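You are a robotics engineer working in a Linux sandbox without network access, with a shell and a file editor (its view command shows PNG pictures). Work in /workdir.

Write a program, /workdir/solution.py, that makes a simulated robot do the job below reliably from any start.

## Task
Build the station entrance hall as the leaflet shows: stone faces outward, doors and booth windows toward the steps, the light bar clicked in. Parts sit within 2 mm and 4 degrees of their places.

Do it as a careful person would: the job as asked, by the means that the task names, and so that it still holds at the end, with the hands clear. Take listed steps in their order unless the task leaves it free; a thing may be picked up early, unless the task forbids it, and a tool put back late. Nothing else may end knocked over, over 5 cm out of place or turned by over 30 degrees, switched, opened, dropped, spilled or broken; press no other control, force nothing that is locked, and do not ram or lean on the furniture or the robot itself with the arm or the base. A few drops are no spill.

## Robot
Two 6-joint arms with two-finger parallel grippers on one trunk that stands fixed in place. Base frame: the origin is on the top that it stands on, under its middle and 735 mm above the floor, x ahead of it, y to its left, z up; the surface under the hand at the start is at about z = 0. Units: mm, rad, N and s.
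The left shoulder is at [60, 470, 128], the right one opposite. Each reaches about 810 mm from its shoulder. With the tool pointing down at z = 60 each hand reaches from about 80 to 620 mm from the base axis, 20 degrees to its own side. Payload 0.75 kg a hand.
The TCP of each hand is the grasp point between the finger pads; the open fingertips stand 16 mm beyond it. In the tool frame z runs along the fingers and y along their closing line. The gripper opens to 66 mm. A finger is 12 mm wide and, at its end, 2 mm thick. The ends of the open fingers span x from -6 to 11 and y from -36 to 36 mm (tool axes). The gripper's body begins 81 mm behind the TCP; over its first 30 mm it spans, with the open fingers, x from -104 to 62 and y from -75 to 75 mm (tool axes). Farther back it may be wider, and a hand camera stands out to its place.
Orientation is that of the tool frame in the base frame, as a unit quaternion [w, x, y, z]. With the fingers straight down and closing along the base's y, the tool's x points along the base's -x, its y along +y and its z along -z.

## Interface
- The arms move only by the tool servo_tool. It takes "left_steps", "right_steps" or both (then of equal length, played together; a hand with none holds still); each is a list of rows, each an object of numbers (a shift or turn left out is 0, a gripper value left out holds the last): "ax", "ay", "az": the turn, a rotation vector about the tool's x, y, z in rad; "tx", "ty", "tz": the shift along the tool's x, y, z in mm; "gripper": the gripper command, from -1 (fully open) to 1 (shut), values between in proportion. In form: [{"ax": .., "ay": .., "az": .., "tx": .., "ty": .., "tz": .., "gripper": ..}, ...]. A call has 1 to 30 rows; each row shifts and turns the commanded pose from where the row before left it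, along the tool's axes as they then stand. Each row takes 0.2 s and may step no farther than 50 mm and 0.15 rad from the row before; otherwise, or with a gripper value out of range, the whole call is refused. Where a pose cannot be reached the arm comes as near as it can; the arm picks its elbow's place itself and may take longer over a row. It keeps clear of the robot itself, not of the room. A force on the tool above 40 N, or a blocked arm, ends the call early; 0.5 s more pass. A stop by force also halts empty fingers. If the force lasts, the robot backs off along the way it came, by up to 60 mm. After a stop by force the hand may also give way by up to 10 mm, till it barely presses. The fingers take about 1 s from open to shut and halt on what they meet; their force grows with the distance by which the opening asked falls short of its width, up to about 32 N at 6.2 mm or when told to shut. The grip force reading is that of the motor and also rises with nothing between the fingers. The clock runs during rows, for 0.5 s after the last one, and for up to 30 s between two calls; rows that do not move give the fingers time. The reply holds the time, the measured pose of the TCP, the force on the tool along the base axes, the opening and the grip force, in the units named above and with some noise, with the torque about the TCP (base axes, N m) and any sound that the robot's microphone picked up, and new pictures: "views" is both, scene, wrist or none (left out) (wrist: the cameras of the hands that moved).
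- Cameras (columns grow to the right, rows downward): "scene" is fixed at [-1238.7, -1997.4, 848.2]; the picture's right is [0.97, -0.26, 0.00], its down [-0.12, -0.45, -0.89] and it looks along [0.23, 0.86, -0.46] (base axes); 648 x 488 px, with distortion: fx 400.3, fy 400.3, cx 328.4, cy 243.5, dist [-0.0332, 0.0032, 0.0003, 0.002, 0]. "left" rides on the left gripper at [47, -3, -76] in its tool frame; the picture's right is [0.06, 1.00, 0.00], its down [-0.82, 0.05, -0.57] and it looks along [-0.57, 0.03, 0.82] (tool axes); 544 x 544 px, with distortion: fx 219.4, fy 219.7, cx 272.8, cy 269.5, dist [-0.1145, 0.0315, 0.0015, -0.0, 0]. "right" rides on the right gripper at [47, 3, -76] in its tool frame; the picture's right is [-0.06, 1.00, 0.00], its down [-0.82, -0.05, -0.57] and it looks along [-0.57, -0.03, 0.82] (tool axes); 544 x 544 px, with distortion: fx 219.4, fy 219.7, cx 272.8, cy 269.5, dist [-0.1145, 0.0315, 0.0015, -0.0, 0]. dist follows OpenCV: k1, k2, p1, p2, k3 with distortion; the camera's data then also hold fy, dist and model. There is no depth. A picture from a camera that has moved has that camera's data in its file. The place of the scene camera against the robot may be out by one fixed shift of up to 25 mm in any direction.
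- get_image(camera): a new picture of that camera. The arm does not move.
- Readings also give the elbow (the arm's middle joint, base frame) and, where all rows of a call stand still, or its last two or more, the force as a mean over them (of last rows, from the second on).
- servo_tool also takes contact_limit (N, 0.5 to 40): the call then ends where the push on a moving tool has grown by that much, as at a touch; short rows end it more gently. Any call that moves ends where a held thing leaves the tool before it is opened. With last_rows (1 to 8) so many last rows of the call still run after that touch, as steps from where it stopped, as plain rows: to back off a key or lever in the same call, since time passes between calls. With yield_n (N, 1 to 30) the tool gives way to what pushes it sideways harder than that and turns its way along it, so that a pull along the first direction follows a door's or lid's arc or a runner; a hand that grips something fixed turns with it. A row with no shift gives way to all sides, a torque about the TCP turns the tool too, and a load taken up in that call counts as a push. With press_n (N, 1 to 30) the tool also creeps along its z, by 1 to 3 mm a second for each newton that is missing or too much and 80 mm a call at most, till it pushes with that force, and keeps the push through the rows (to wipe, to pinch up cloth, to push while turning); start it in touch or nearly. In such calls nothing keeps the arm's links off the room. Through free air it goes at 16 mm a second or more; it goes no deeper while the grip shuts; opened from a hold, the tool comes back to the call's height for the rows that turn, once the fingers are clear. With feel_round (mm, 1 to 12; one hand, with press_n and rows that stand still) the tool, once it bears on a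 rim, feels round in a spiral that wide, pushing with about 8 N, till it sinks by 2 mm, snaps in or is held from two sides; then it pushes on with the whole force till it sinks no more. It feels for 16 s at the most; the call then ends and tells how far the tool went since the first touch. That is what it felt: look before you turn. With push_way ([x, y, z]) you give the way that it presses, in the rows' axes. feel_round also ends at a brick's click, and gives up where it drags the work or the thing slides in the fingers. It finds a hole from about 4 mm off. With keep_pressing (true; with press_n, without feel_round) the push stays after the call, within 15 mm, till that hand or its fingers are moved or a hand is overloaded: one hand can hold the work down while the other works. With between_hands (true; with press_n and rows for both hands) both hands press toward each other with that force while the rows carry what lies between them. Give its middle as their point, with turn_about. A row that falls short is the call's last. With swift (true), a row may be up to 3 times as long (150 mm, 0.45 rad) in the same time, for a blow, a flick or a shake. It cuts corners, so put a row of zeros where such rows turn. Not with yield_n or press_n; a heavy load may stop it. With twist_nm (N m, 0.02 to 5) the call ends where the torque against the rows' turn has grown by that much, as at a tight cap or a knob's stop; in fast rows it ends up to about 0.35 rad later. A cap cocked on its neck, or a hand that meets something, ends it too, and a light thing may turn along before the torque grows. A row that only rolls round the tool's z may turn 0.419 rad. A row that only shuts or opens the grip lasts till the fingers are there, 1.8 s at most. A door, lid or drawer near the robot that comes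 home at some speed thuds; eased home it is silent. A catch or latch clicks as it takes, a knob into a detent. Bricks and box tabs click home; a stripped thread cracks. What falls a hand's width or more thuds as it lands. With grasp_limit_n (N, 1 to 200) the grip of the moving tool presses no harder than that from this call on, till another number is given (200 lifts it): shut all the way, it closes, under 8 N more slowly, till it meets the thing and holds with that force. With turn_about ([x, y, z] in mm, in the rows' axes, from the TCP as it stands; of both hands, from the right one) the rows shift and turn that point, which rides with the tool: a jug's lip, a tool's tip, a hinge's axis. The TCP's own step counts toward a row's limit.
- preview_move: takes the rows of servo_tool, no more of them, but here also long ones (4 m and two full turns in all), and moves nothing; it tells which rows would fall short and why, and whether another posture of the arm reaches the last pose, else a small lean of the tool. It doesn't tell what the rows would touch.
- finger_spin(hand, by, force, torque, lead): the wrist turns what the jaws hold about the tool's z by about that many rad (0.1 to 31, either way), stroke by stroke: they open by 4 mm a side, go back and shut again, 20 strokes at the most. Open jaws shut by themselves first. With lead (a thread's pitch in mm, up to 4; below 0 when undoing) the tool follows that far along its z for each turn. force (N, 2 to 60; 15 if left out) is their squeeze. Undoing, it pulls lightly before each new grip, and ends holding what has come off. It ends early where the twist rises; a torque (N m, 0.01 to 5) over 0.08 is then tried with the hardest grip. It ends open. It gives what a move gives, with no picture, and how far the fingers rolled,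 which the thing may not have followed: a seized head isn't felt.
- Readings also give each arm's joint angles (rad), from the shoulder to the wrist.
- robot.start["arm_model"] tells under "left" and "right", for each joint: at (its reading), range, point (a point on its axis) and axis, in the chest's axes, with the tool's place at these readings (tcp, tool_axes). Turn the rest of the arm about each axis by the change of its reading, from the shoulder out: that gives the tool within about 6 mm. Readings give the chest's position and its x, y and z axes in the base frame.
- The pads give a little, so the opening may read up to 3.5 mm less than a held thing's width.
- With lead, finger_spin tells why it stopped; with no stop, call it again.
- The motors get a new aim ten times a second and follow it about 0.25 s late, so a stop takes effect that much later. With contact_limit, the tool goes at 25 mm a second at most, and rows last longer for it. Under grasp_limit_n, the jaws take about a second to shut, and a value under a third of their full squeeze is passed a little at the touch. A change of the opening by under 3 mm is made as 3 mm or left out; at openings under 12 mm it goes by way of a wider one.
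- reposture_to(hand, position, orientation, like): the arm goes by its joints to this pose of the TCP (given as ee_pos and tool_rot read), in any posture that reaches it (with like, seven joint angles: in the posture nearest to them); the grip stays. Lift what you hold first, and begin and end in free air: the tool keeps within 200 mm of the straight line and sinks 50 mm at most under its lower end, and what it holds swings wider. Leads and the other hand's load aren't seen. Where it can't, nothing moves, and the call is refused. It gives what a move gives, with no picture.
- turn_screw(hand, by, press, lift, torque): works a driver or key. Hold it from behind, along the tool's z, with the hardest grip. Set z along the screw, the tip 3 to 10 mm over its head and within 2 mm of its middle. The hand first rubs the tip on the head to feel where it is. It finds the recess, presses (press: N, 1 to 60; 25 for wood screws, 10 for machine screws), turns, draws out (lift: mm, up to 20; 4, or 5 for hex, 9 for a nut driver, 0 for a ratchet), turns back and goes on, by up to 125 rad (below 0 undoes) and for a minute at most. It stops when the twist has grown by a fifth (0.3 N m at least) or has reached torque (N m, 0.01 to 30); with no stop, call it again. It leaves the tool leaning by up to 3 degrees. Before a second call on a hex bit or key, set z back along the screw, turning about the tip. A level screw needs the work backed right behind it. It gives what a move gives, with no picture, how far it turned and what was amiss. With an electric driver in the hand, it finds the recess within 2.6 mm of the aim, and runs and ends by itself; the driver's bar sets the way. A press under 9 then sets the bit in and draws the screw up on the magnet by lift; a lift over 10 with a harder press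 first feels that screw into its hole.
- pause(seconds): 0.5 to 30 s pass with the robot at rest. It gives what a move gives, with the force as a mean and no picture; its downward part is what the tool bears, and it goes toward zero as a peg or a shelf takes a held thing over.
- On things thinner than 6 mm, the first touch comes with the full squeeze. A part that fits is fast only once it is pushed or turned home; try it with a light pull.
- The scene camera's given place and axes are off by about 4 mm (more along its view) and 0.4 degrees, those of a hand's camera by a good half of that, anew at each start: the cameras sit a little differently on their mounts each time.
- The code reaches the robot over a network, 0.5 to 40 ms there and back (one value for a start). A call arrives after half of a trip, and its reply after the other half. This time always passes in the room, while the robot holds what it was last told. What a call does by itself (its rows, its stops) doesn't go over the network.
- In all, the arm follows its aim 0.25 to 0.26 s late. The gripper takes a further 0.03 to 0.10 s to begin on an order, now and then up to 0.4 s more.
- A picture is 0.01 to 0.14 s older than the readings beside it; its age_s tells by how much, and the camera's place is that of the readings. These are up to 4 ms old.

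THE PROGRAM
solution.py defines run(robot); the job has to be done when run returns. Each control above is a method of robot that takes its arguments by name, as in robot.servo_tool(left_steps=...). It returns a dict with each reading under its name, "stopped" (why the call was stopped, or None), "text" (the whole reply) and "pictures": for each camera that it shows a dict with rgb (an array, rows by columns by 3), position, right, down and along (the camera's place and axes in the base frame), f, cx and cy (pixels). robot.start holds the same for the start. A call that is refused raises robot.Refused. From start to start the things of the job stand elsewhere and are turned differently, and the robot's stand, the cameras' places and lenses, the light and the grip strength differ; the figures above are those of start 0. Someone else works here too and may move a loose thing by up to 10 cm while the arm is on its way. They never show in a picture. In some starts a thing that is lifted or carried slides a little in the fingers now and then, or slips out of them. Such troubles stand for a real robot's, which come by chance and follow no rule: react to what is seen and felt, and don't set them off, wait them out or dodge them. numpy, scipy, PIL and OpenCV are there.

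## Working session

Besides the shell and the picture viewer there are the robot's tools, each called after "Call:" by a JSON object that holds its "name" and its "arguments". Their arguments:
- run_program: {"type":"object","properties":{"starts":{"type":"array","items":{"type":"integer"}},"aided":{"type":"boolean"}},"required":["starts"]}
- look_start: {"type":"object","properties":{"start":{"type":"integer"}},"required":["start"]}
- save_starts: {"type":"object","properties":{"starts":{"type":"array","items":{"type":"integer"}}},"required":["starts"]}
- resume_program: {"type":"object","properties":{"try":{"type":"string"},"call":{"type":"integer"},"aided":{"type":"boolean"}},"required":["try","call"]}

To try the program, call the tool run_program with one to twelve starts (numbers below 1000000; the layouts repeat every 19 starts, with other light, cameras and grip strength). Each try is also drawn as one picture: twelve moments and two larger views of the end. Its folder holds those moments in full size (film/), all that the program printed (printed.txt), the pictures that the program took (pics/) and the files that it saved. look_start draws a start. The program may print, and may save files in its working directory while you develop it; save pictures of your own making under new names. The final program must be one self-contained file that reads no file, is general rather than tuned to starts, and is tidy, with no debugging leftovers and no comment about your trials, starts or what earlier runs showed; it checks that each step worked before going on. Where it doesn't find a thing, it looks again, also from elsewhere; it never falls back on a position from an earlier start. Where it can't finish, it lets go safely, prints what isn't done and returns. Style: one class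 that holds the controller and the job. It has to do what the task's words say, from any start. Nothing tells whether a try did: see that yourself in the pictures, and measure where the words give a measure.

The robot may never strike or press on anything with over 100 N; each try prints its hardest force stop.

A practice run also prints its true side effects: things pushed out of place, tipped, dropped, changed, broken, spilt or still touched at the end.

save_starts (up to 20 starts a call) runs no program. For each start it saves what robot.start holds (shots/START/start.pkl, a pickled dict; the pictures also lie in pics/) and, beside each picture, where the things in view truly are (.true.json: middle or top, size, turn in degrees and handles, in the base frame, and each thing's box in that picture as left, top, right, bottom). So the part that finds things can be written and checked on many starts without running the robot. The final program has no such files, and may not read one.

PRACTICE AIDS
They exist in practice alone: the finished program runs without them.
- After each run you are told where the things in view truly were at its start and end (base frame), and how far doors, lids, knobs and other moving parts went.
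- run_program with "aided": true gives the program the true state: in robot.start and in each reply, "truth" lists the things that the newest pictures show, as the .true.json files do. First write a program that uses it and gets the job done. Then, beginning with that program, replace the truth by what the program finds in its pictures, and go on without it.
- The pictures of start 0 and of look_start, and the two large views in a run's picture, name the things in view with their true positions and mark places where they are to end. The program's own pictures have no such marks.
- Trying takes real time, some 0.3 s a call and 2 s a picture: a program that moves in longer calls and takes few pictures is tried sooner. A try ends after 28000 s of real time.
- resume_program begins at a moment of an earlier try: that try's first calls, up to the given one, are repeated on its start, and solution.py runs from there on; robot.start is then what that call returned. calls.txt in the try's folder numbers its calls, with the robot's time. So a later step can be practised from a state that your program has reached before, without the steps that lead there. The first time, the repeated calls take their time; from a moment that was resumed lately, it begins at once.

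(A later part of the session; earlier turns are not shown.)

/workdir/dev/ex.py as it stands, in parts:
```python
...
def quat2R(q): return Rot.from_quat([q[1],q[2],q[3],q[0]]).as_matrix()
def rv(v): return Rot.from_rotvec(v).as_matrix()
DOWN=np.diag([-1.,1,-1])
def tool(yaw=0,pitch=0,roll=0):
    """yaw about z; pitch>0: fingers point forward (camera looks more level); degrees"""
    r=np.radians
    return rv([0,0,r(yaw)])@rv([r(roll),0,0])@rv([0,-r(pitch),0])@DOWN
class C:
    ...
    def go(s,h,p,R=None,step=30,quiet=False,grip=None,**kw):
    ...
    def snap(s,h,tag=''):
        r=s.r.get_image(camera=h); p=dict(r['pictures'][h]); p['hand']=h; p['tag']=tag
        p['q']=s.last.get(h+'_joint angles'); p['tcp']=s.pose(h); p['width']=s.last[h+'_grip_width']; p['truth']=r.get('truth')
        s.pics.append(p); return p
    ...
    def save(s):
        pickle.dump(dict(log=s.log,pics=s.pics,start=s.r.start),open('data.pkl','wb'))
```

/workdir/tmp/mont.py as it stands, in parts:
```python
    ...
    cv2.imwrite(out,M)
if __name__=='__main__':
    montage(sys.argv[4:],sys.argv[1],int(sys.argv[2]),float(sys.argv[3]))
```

View /workdir/tmp/m.png

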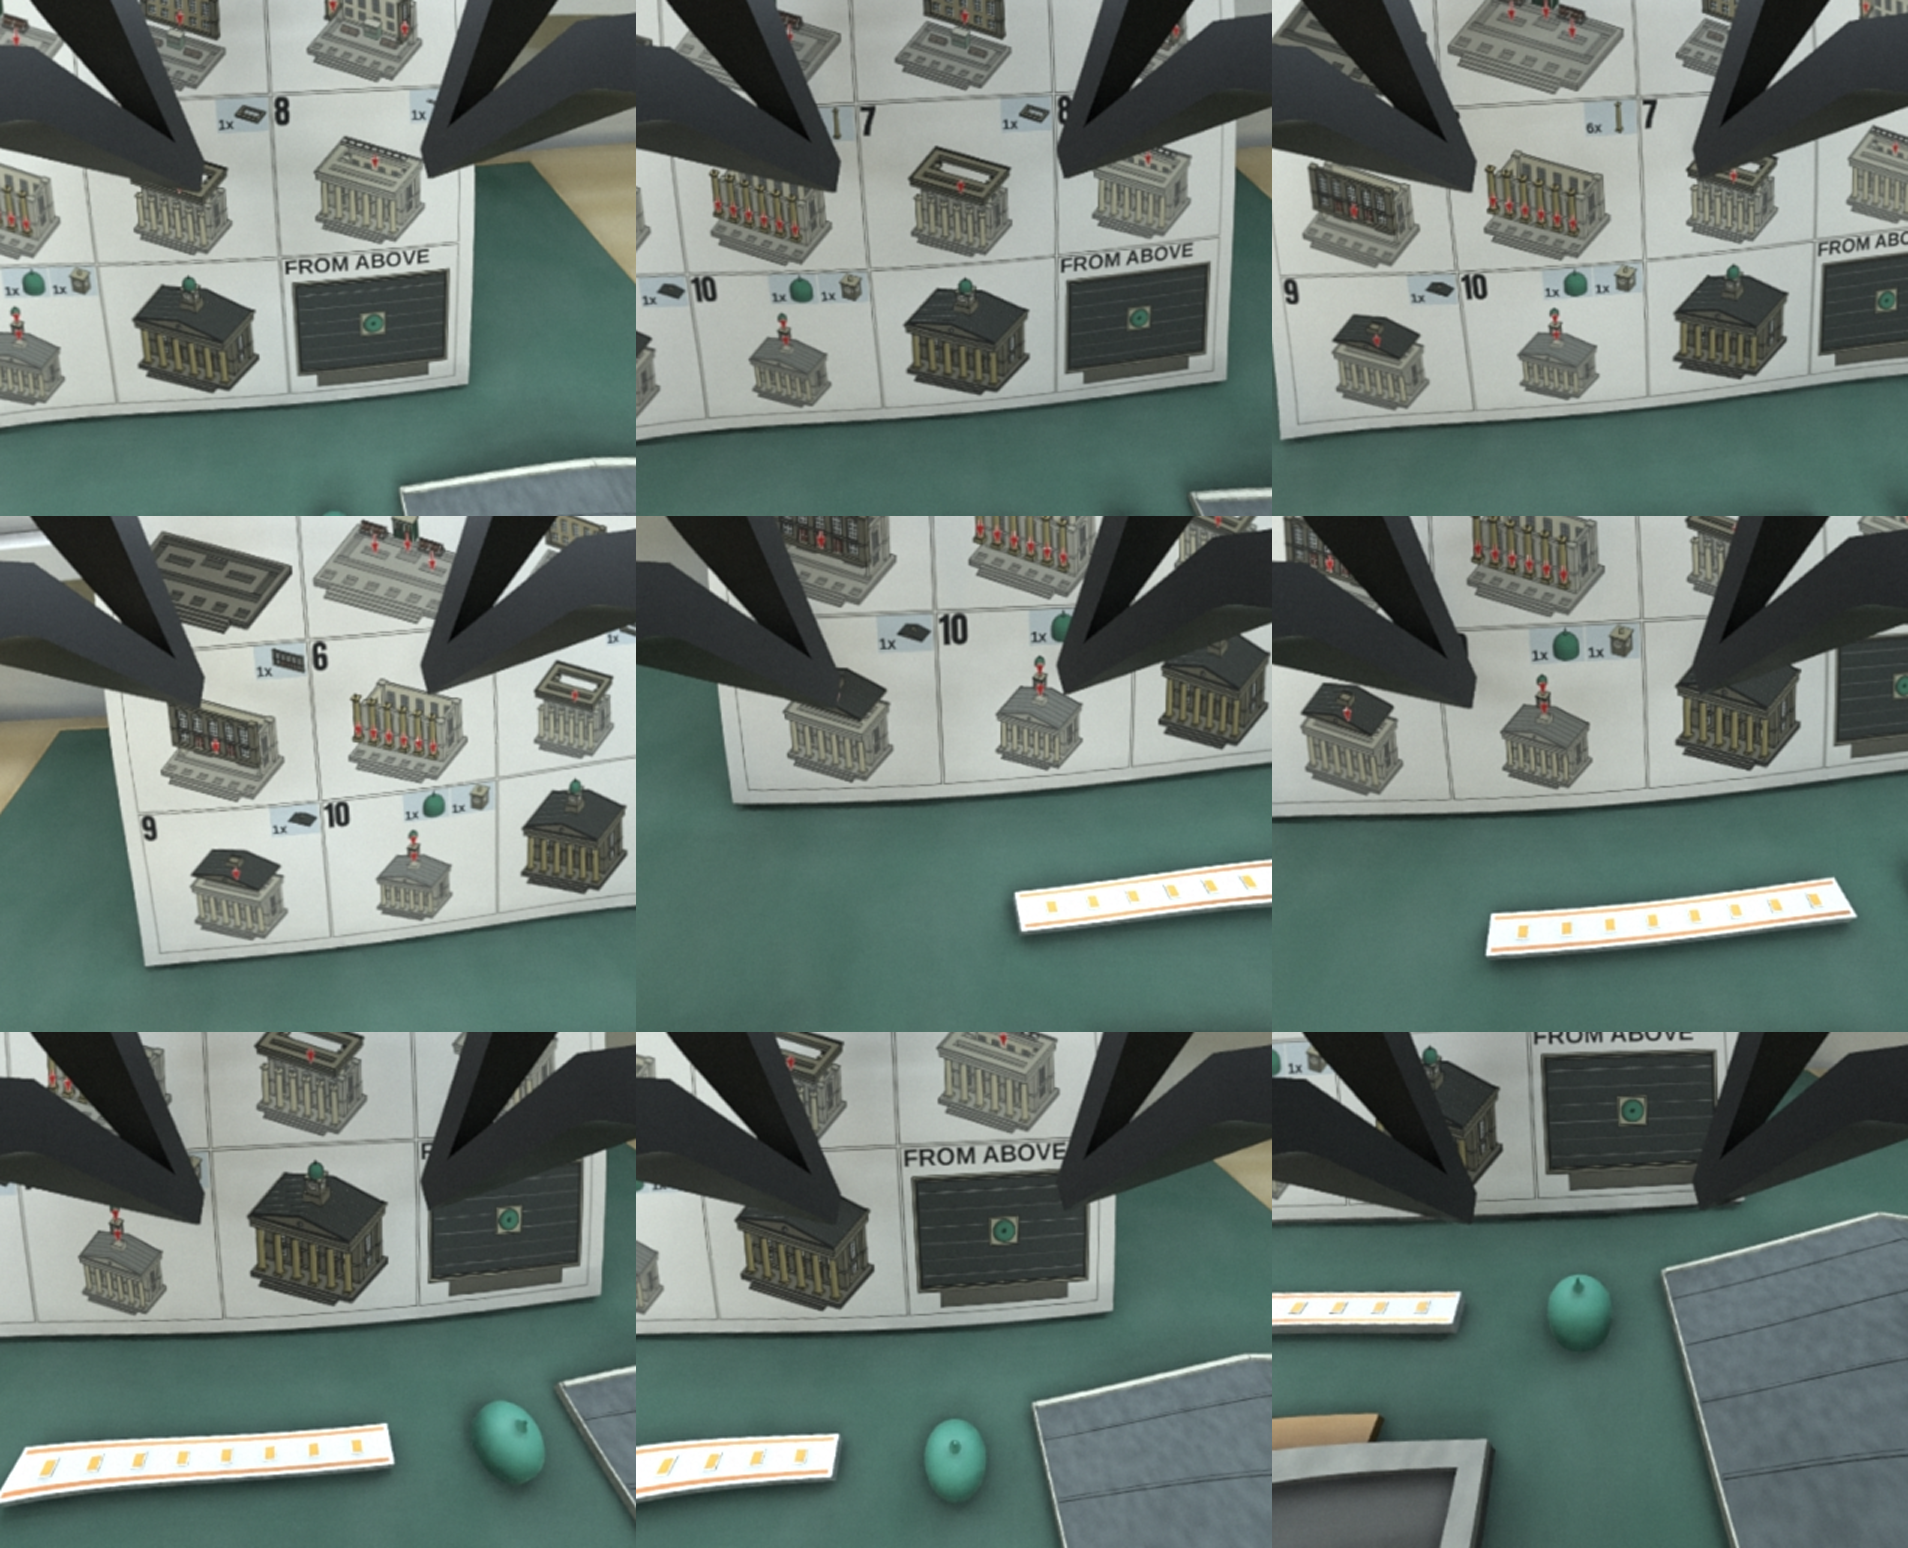

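```bash
cd /workdir
python3 - <<'E'
import pickle,cv2,numpy as np
d=pickle.load(open('runs/004_start6/data.pkl','rb'))
P=[p for p in d['pics'] if p['tag']=='plate']
print(len(P))
ims=[P[i]['rgb'][::-1,::-1,::-1] for i in (8,9,12,13)]
ims=[cv2.resize(np.ascontiguousarray(i[244:544,40:504]),None,fx=2,fy=2,interpolation=cv2.INTER_CUBIC) for i in ims]
cv2.imwrite('tmp/m.png',np.vstack([np.hstack(ims[i:i+2]) for i in (0,2)]))
E
```

```text
17
```

View /workdir/tmp/m.png

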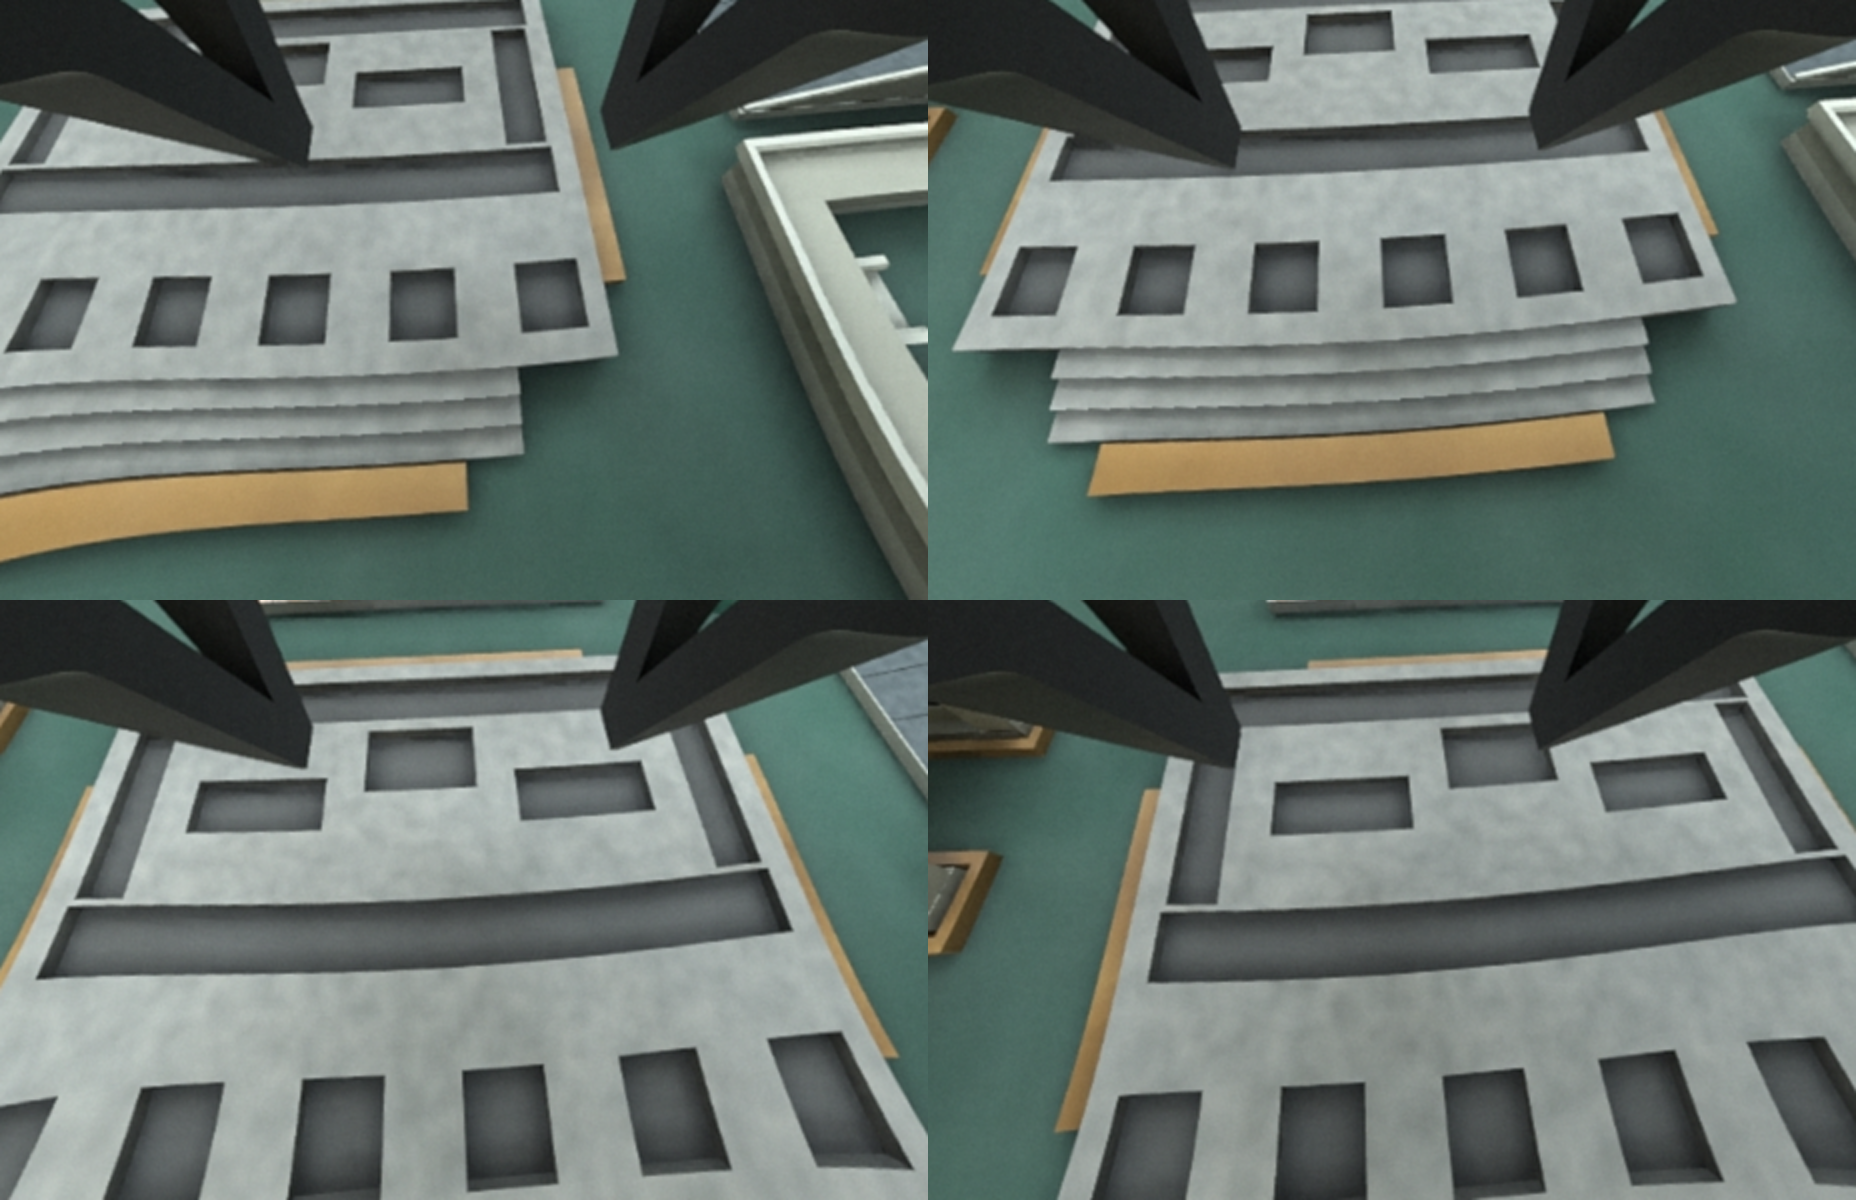

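```bash
cd /workdir && cat > tmp/kin0.py <<'E'
import pickle,numpy as np,sys
sys.path.insert(0,'dev')
from ex import *
np.set_printoptions(precision=2,suppress=True,linewidth=150)
d=pickle.load(open('runs/004_start6/data.pkl','rb'))
m=d['start']['arm_model']['right']
def fk(m,q):
    R=np.eye(3);t=np.zeros(3)
    for i in range(7):
        a=np.array(m['axis'][i]);
        if not a.any(): continue
        a/=np.linalg.norm(a); Ri=rv(a*(q[i]-m['at'][i])); p=np.array(m['point'][i])
        t=R@(p-Ri@p)+t; R=R@Ri
    return R@m['tcp']+t+[0,0,128],R@np.array(m['tool_axes']).T
for l in d['log'][1::3]:
    r=l['rep']; p,R=fk(m,r['right_joint angles'])
    print(p-r['right_ee_pos'],np.degrees(Rot.from_matrix(R@quat2R(r['right_tool_rot']).T).as_rotvec()),np.array(r['right_joint angles']), np.array(r['right_ee_pos'])-l['cmd'][0])
for s in (0,1,5,13):
  st=pickle.load(open(f'shots/{s}/start.pkl','rb'))
  for h in('left','right'):
    m=st['arm_model'][h]
    p,R=fk(m,np.zeros(7)); P=np.array(m['point'])
    print(h,p,R.round(3).tolist(),np.linalg.norm(np.diff(P,axis=0),axis=1),np.linalg.norm(P[5]-m['tcp']))
    c=st['pictures'][h]; R0=quat2R(st[h+'_tool_rot'])
    print('  cam',R0.T@(c['position']-st[h+'_ee_pos']),np.degrees(Rot.from_matrix(R0.T@np.array([c['right'],c['down'],c['along']]).T).as_rotvec()),c['f'],c['fy'],c['cx'],c['cy'],c['dist'].tolist(),c['rgb'].shape)
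E
python3 tmp/kin0.py
```

```text
[0.05 0.52 0.04] [0.02 0.02 0.06] [ 0.56 -0.13  0.    1.68 -0.18  1.3   0.59] [-2.9  1.5 -0.5]
[ 0.34  0.1  -0.38] [ 0.04 -0.04  0.01] [ 0.64  0.53  0.    0.93 -0.2   1.41  0.64] [-3.4 -1.1 -1.8]
[-0.22  0.16 -0.35] [-0.03  0.05 -0.03] [ 0.68  0.41  0.    1.37 -0.24  1.11  0.76] [ 1.  -9.1 -9.1]
[-0.11 -0.11 -0.5 ] [-0.05  0.13  0.08] [ 0.4   0.13  0.    1.96 -0.19  0.75  0.52] [  1.5 -10.6  -5.3]
[ 0.31  0.02 -0.29] [-0.12 -0.05 -0.03] [0.6  0.22 0.   1.52 0.2  1.69 0.59] [ -2.  -13.9  -0.7]
[-0.39  0.01 -0.47] [-0.02  0.03  0.03] [ 0.68 -0.04  0.    1.84  0.07  1.2  -0.39] [-0.6 -8.3 -2.3]
[-0.03  0.03 -0.22] [-0.03 -0.05  0.  ] [0.52 0.04 0.   1.76 0.36 1.35 1.48] [ 0.4 -8.7 -3.4]
[0.12 0.32 0.21] [0.02 0.02 0.05] [0.64 0.08 0.   2.03 0.01 1.02 0.64] [ 3.3 -4.   2.9]
[ 0.36 -0.25  0.25] [-0.05  0.03 -0.06] [0.56 0.21 0.   1.89 0.01 1.05 0.56] [ 0.3 -7.7 -6.5]
[-0.07 -0.02 -0.35] [-0.05  0.05  0.06] [0.52 0.29 0.   1.77 0.01 1.09 0.52] [ 1.3 -8.8 -7.4]
[ 0.12 -0.31  0.13] [-0.08 -0.07 -0.01] [0.7  0.07 0.   1.69 0.   1.38 0.7 ] [ 5.4 -6.  -4. ]
left [119.51 470.03 927.77] [[1.0, 0.001, -0.001], [-0.001, 1.0, -0.0], [0.001, -0.0, 1.0]] [ 48.     0.   305.93 199.99  99.95 104.72] 199.74518767669974
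  cam [ 47.78  -2.26 -75.68] [-27.99 -26.37  83.54] 219.4 219.7 272.8 269.5 [-0.1145, 0.0315, 0.0015, -0.0, 0.0] (544, 544, 3)
right [ 119.6  -470.    927.79] [[1.0, -0.001, -0.001], [0.001, 1.0, -0.0], [0.001, 0.0, 1.0]] [ 48.     0.   305.95 199.97 100.   104.72] 199.73289663948702
  cam [ 46.41   3.19 -75.39] [-26.9  -28.44  90.17] 219.4 219.7 272.8 269.5 [-0.1145, 0.0315, 0.0015, -0.0, 0.0] (544, 544, 3)
left [119.57 470.03 927.8 ] [[1.0, 0.001, -0.001], [-0.001, 1.0, -0.0], [0.001, 0.0, 1.0]] [ 48.     0.   305.91 199.96 100.02 104.73] 199.75720262358502
  cam [ 46.55  -1.9  -76.  ] [-28.15 -26.39  83.7 ] 219.4 219.7 272.8 269.5 [-0.1145, 0.0315, 0.0015, -0.0, 0.0] (544, 544, 3)
right [ 119.54 -469.95  927.78] [[1.0, -0.001, -0.001], [0.001, 1.0, 0.0], [0.001, 0.0, 1.0]] [ 48.     0.   305.93 200.    99.96 104.72] 199.72964226674014
  cam [ 46.25   2.02 -75.68] [-26.9  -28.54  90.33] 219.4 219.7 272.8 269.5 [-0.1145, 0.0315, 0.0015, -0.0, 0.0] (544, 544, 3)
left [119.47 469.97 927.78] [[1.0, 0.001, -0.001], [-0.001, 1.0, -0.0], [0.001, 0.0, 1.0]] [ 48.     0.   305.83 200.08  99.97 104.73] 199.75520018262355
  cam [ 46.94  -1.5  -75.88] [-28.06 -26.55  83.68] 219.4 219.7 272.8 269.5 [-0.1145, 0.0315, 0.0015, -0.0, 0.0] (544, 544, 3)
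right [ 119.48 -469.98  927.77] [[1.0, -0.001, -0.001], [0.001, 1.0, 0.0], [0.001, -0.0, 1.0]] [ 48.     0.   305.93 199.97 100.   104.72] 199.72929179266623
  cam [ 46.05   2.14 -75.19] [-26.96 -28.63  90.2 ] 219.4 219.7 272.8 269.5 [-0.1145, 0.0315, 0.0015, -0.0, 0.0] (544, 544, 3)
left [119.31 470.01 927.66] [[1.0, 0.001, -0.001], [-0.001, 1.0, -0.0], [0.001, 0.0, 1.0]] [ 48.     0.   305.87 199.98  99.94 104.82] 199.7346740052913
  cam [ 47.92  -1.94 -75.76] [-28.16 -26.54  83.59] 219.4 219.7 272.8 269.5 [-0.1145, 0.0315, 0.0015, -0.0, 0.0] (544, 544, 3)
right [ 119.5  -470.02  927.81] [[1.0, -0.001, -0.001], [0.001, 1.0, 0.0], [0.001, -0.0, 1.0]] [ 48.     0.   305.92 199.97 100.04 104.72] 199.7310691905493
  cam [ 45.77   2.86 -75.29] [-26.96 -28.56  90.12] 219.4 219.7 272.8 269.5 [-0.1145, 0.0315, 0.0015, -0.0, 0.0] (544, 544, 3)
```

```bash
cd /workdir && cat > solution.py <<'E'
import sys; sys.path.insert(0,'/workdir/dev')
from ex import *
def run(robot):
    c=C(robot)
    def orbit(h,tgt,dist,views,tag,zmin=150,v=-0.45):
        for yaw,pitch,roll in views:
            R=tool(yaw,pitch,roll)
            p0=robot.start['pictures'][h]; t0=np.array(robot.start[h+'_ee_pos']); R0=quat2R(robot.start[h+'_tool_rot'])
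            Rc=R0.T@np.array([p0['right'],p0['down'],p0['along']]).T; tc=R0.T@(p0['position']-t0)
            d=dist
            while True:
                p=np.array(tgt,float)-R@(tc+Rc@np.array([0,v,1])*d)
                if p[2]>=zmin: break
                d+=2
            c.go(h,p,R,quiet=True); c.snap(h,tag)
    def hop(h,z=190):
        p=c.cmd[h][0].copy(); p[2]=max(p[2],z); c.go(h,p,quiet=True)
    try:
        c.go('left',[250,250,263],DOWN)
        V=[(0,-10,0),(0,25,0),(50,20,0),(100,20,0),(150,10,0),(90,-20,0),(-50,10,0),(-90,-15,0)]
        orbit('right',[345,-205,20],190,V,'plate',zmin=150); hop('right')
        orbit('right',[275,-435,25],150,V[:3]+[(-50,20,0),(-100,20,0),(-90,-20,0),(0,-30,0)],'frame',zmin=70); hop('right')
        orbit('right',[430,-450,40],140,[(0,0,0),(0,35,0),(50,30,0),(90,30,0),(-50,30,0),(-90,20,0)],'roof',zmin=85); hop('right')
        orbit('right',[275,-435,20],150,[(0,45,0)],'frame',zmin=70); hop('right')
        orbit('right',[475,-312,24],90,[(0,0,0),(0,30,0),(40,30,0)],'dome',zmin=60,v=-0.3); hop('right')
        orbit('right',[469,-153,31],90,[(0,0,0),(-20,30,0),(-30,45,0)],'turret',zmin=75,v=-0.3); hop('right')
        orbit('right',[218,-311,18],80,[(0,-20,0),(50,20,0),(50,40,0),(-30,10,0)],'bench',zmin=60,v=-0.3); hop('right')
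        orbit('right',[229,-152,27],90,[(0,-10,0),(0,25,0),(50,20,0),(50,45,0),(-30,10,0)],'booth',zmin=70,v=-0.3); hop('right')
        orbit('right',[300,-30,60],160,[(0,0,0),(45,20,0),(90,20,0),(90,40,0),(130,20,0)],'racks',zmin=160); hop('right')
        c.go('right',[300,-330,220],DOWN)
        orbit('left',[235,35,70],130,[(0,0,0),(0,25,0),(-40,25,0),(-90,25,0)],'cols',zmin=150,v=-0.35)
        orbit('left',[300,35,70],130,[(0,0,0),(0,25,0),(-50,25,0),(-130,20,0),(-170,10,0)],'racks',zmin=150,v=-0.35)
        orbit('left',[390,35,60],130,[(-170,10,0),(-130,20,0),(-90,20,0),(-40,20,0),(0,0,0),(0,20,0)],'racks',zmin=150,v=-0.35)
        orbit('left',[460,20,10],130,[(0,-20,0),(-90,-10,0),(-170,0,0)],'racks',zmin=150,v=-0.35)
        c.go('left',[150,100,190],DOWN)
        orbit('left',[133,17,9],80,[(0,0,0),(-90,20,0),(-90,40,0)],'bench',zmin=50,v=-0.3)
        orbit('left',[235,35,60],150,[(-20,40,0)],'cols',zmin=80,v=-0.3)
        hop('left')
    finally: c.save()
E
```

```text
(no output)
```

Call:
{"name": "run_program", "arguments": {"starts": [0], "aided": true}}

```text
start 0: the program ran to its end; ended at 160 s after 141 calls; force stops 0; side effects: none; picture: runs/005_start0/film.png
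truly, at the start (base frame, mm): window wall middle [405.0, 35.0, 59.0], turned -90.0 degrees; door wall middle [350.0, 35.0, 59.0], turned -90.0 degrees; short side wall middle [295.0, 85.0, 59.0], turned -90.0 degrees; double bench middle [133.0, 17.0, 9.0], turned 179.0 degrees; short side wall middle [295.0, -15.0, 59.0], turned -90.0 degrees; ticket booth middle [229.0, -152.0, 27.0], turned 142.0 degrees; column middle [235.0, 135.0, 62.0], turned -90.0 degrees; column middle [235.0, 95.0, 62.0], turned -90.0 degrees; column middle [235.0, 55.0, 62.0], turned -90.0 degrees; column middle [235.0, 15.0, 62.0], turned -90.0 degrees; column middle [235.0, -25.0, 62.0], turned -90.0 degrees; column middle [235.0, -65.0, 62.0], turned -90.0 degrees; ceiling frame middle [275.0, -435.0, 20.0], turned -90.0 degrees; gabled roof middle [430.0, -450.0, 31.0], turned -90.0 degrees; clock turret middle [469.0, -153.0, 31.0], turned 145.0 degrees; dome middle [475.0, -312.0, 24.0], turned -90.0 degrees
truly, at the end (base frame, mm): window wall middle [460.0, 32.0, 22.0], turned -90.0 degrees; door wall middle [307.0, 78.0, 29.0], turned -75.0 degrees; short side wall middle [250.0, 85.0, 24.0], turned -88.0 degrees; short side wall middle [253.0, -15.0, 28.0], turned -90.0 degrees; double bench middle [218.0, -311.0, 18.0], turned 143.0 degrees; ticket booth middle [229.0, -152.0, 27.0], turned 142.0 degrees; column middle [223.0, 215.0, 12.0], turned 21.0 degrees; column middle [170.0, 122.0, 13.0], turned -121.0 degrees; column middle [234.0, 54.0, 62.0], turned -90.0 degrees; column middle [187.0, 36.0, 15.0], turned 164.0 degrees; column middle [182.0, -25.0, 14.0], turned -90.0 degrees; column middle [235.0, -65.0, 62.0], turned -90.0 degrees; ceiling frame middle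 [275.0, -435.0, 20.0], turned -90.0 degrees; gabled roof middle [430.0, -450.0, 31.0], turned -90.0 degrees; clock turret middle [469.0, -153.0, 31.0], turned 145.0 degrees; dome middle [475.0, -312.0, 24.0], turned -90.0 degrees
go left [250. 250. 263.] err [ 0.6 -1.3 -2. ] [-0.5  0.   0.3] None [1.4, -1.7, 0.9] 1.9
go right [ 300. -330.  220.] err [ 4.1  6.1 -0.2] [-1.1  0.5  1. ] None [3.0, 1.5, 1.5] 113.0
go left [150. 100. 190.] err [ 219.5 -125.   -38.6] [  5.2 -10.9 -47.8] None [-1.1, 2.9, -0.7] 149.4
```

```bash
cd /workdir && python3 - <<'E'
import pickle,cv2,numpy as np
np.set_printoptions(precision=2,suppress=True,linewidth=150)
d=pickle.load(open('runs/005_start0/data.pkl','rb'))
for l in d['log']:
    r=l['rep'];h=l['h']; e=np.array(r[h+'_ee_pos'])-l['cmd'][0]
    if np.linalg.norm(e)>14: print(h,l['cmd'][0],e,np.array(r[h+'_joint angles']))
print([(i,p['tag']) for i,p in enumerate(d['pics'])])
E
cat > tmp/show.py <<'E'
import sys,pickle,cv2,numpy as np
def show(ims,out='tmp/m.png',cols=3,labels=None):
    h=max(i.shape[0] for i in ims); w=max(i.shape[1] for i in ims); rows=(len(ims)+cols-1)//cols
    M=np.zeros((rows*h,cols*w,3),np.uint8)
    for k,i in enumerate(ims):
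        r,c=divmod(k,cols); M[r*h:r*h+i.shape[0],c*w:c*w+i.shape[1]]=i
        if labels is not None: cv2.putText(M,str(labels[k]),(c*w+4,r*h+18),0,0.6,(0,255,255),2)
    cv2.imwrite(out,M)
def crop(rgb,box,s):
    x0,y0,x1,y1=box
    return cv2.resize(np.ascontiguousarray(rgb[y0:y1,x0:x1][::-1,::-1,::-1]),None,fx=s,fy=s,interpolation=cv2.INTER_CUBIC)
if __name__=='__main__':
    d=pickle.load(open(sys.argv[1]+'/data.pkl','rb')); idx=eval(sys.argv[2]); box=eval(sys.argv[3]); s=float(sys.argv[4]); cols=int(sys.argv[5])
    show([crop(d['pics'][i]['rgb'],box,s) for i in idx],cols=cols,labels=list(idx))
E
python3 tmp/show.py runs/005_start0 "[8,9,10,11,12,14,15,16,17,18,19,21]" "(70,10,480,310)" 1.5 3
```

```text
right [ 227.93 -152.51  190.  ] [  2.27   0.11 -14.2 ] [ 1.18  0.06  0.    1.69 -0.19  1.47  1.72]
right [284.07 -47.83 161.34] [  4.93   2.03 -14.04] [ 1.13  0.25  0.    1.54 -0.14  1.06  0.39]
right [316.38 -47.42 190.  ] [  2.72  -0.08 -14.6 ] [ 0.89  0.46  0.    1.14  0.32  1.52 -1.39]
left [496.24  18.58 150.71] [-82.94  10.82   1.99] [ 0.9   0.96  0.    0.27 -0.01  1.9   0.9 ]
left [458.65   8.33 150.65] [-46.15  22.77   0.75] [ 0.91  0.98  0.    0.24 -0.04  1.93  0.79]
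left [472.5   23.58 150.54] [-73.1   22.62 -13.54] [ 0.96  0.62  0.    0.97 -0.17  1.46 -0.54]
left [150. 100. 190.] [ 219.5 -125.   -38.6] [ 1.07  0.97  0.    0.27 -0.19  1.81  0.18]
left [142.17  16.95  50.29] [200.43 -91.55 -21.19] [ 1.16  1.06  0.    0.5  -0.2   1.47  0.35]
left [132.95  22.51  50.93] [ 188.95 -104.61  -22.93] [ 1.07  0.87  0.    0.88  0.18  1.15 -1.41]
left [132.79  43.62  50.91] [ 199.31 -110.32  -28.71] [ 0.93  0.88  0.    0.97  0.61  1.16 -1.75]
left [189.73  50.76 115.09] [ 183.87 -133.16  -59.99] [ 1.07  0.65  0.    1.38 -0.19  0.37 -0.03]
left [189.73  50.76 190.  ] [ 170.27 -134.56  -61.4 ] [ 1.1   0.54  0.    1.31 -0.18  0.55 -0.04]
[(0, 'plate'), (1, 'plate'), (2, 'plate'), (3, 'plate'), (4, 'plate'), (5, 'plate'), (6, 'plate'), (7, 'plate'), (8, 'frame'), (9, 'frame'), (10, 'frame'), (11, 'frame'), (12, 'frame'), (13, 'frame'), (14, 'frame'), (15, 'roof'), (16, 'roof'), (17, 'roof'), (18, 'roof'), (19, 'roof'), (20, 'roof'), (21, 'frame'), (22, 'dome'), (23, 'dome'), (24, 'dome'), (25, 'turret'), (26, 'turret'), (27, 'turret'), (28, 'bench'), (29, 'bench'), (30, 'bench'), (31, 'bench'), (32, 'booth'), (33, 'booth'), (34, 'booth'), (35, 'booth'), (36, 'booth'), (37, 'racks'), (38, 'racks'), (39, 'racks'), (40, 'racks'), (41, 'racks'), (42, 'cols'), (43, 'cols'), (44, 'cols'), (45, 'cols'), (46, 'racks'), (47, 'racks'), (48, 'racks'), (49, 'racks'), (50, 'racks'), (51, 'racks'), (52, 'racks'), (53, 'racks'), (54, 'racks'), (55, 'racks'), (56, 'racks'), (57, 'racks'), (58, 'racks'), (59, 'racks'), (60, 'bench'), (61, 'bench'), (62, 'bench'), (63, 'cols')]
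```

View /workdir/tmp/m.png

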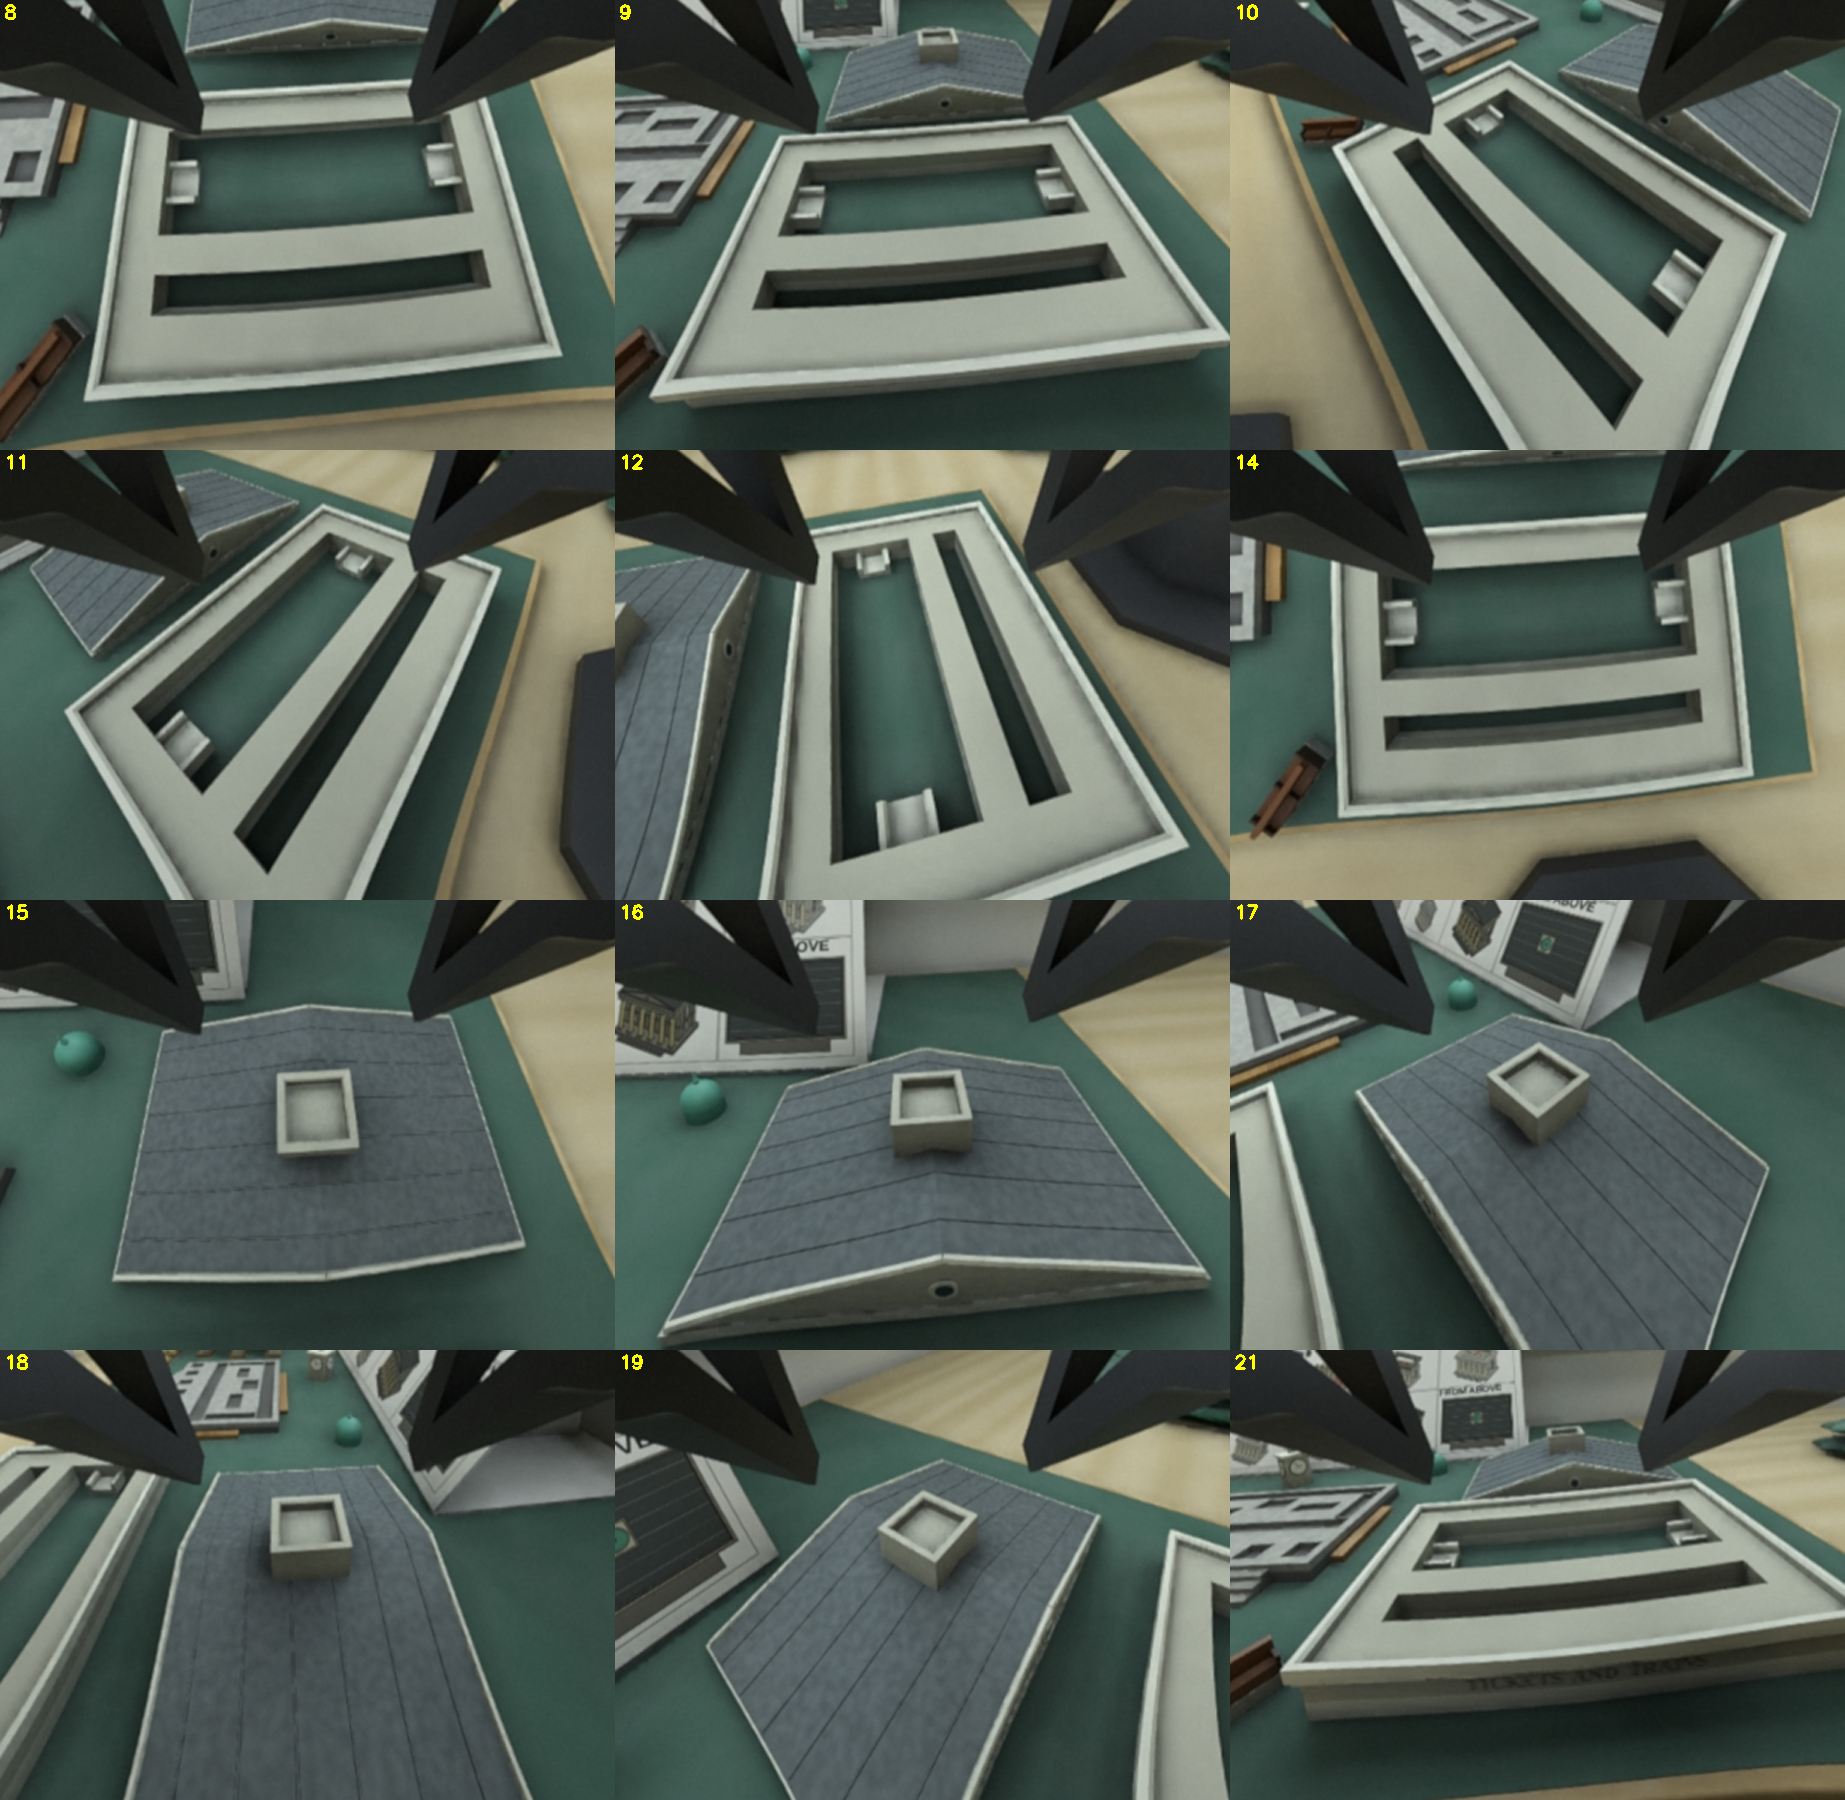

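```bash
cd /workdir
python3 tmp/show.py runs/005_start0 "[23,24,25,26,27,28,29,30,31,32,33,34,35,36]" "(197,110,347,260)" 2.5 5; cp tmp/m.png tmp/m1.png;  python3 tmp/show.py runs/005_start0 "[38,40,42,43,45,47,48,49,50,51,52,54]" "(70,10,480,310)" 1.5 3
```

```text
(no output)
```

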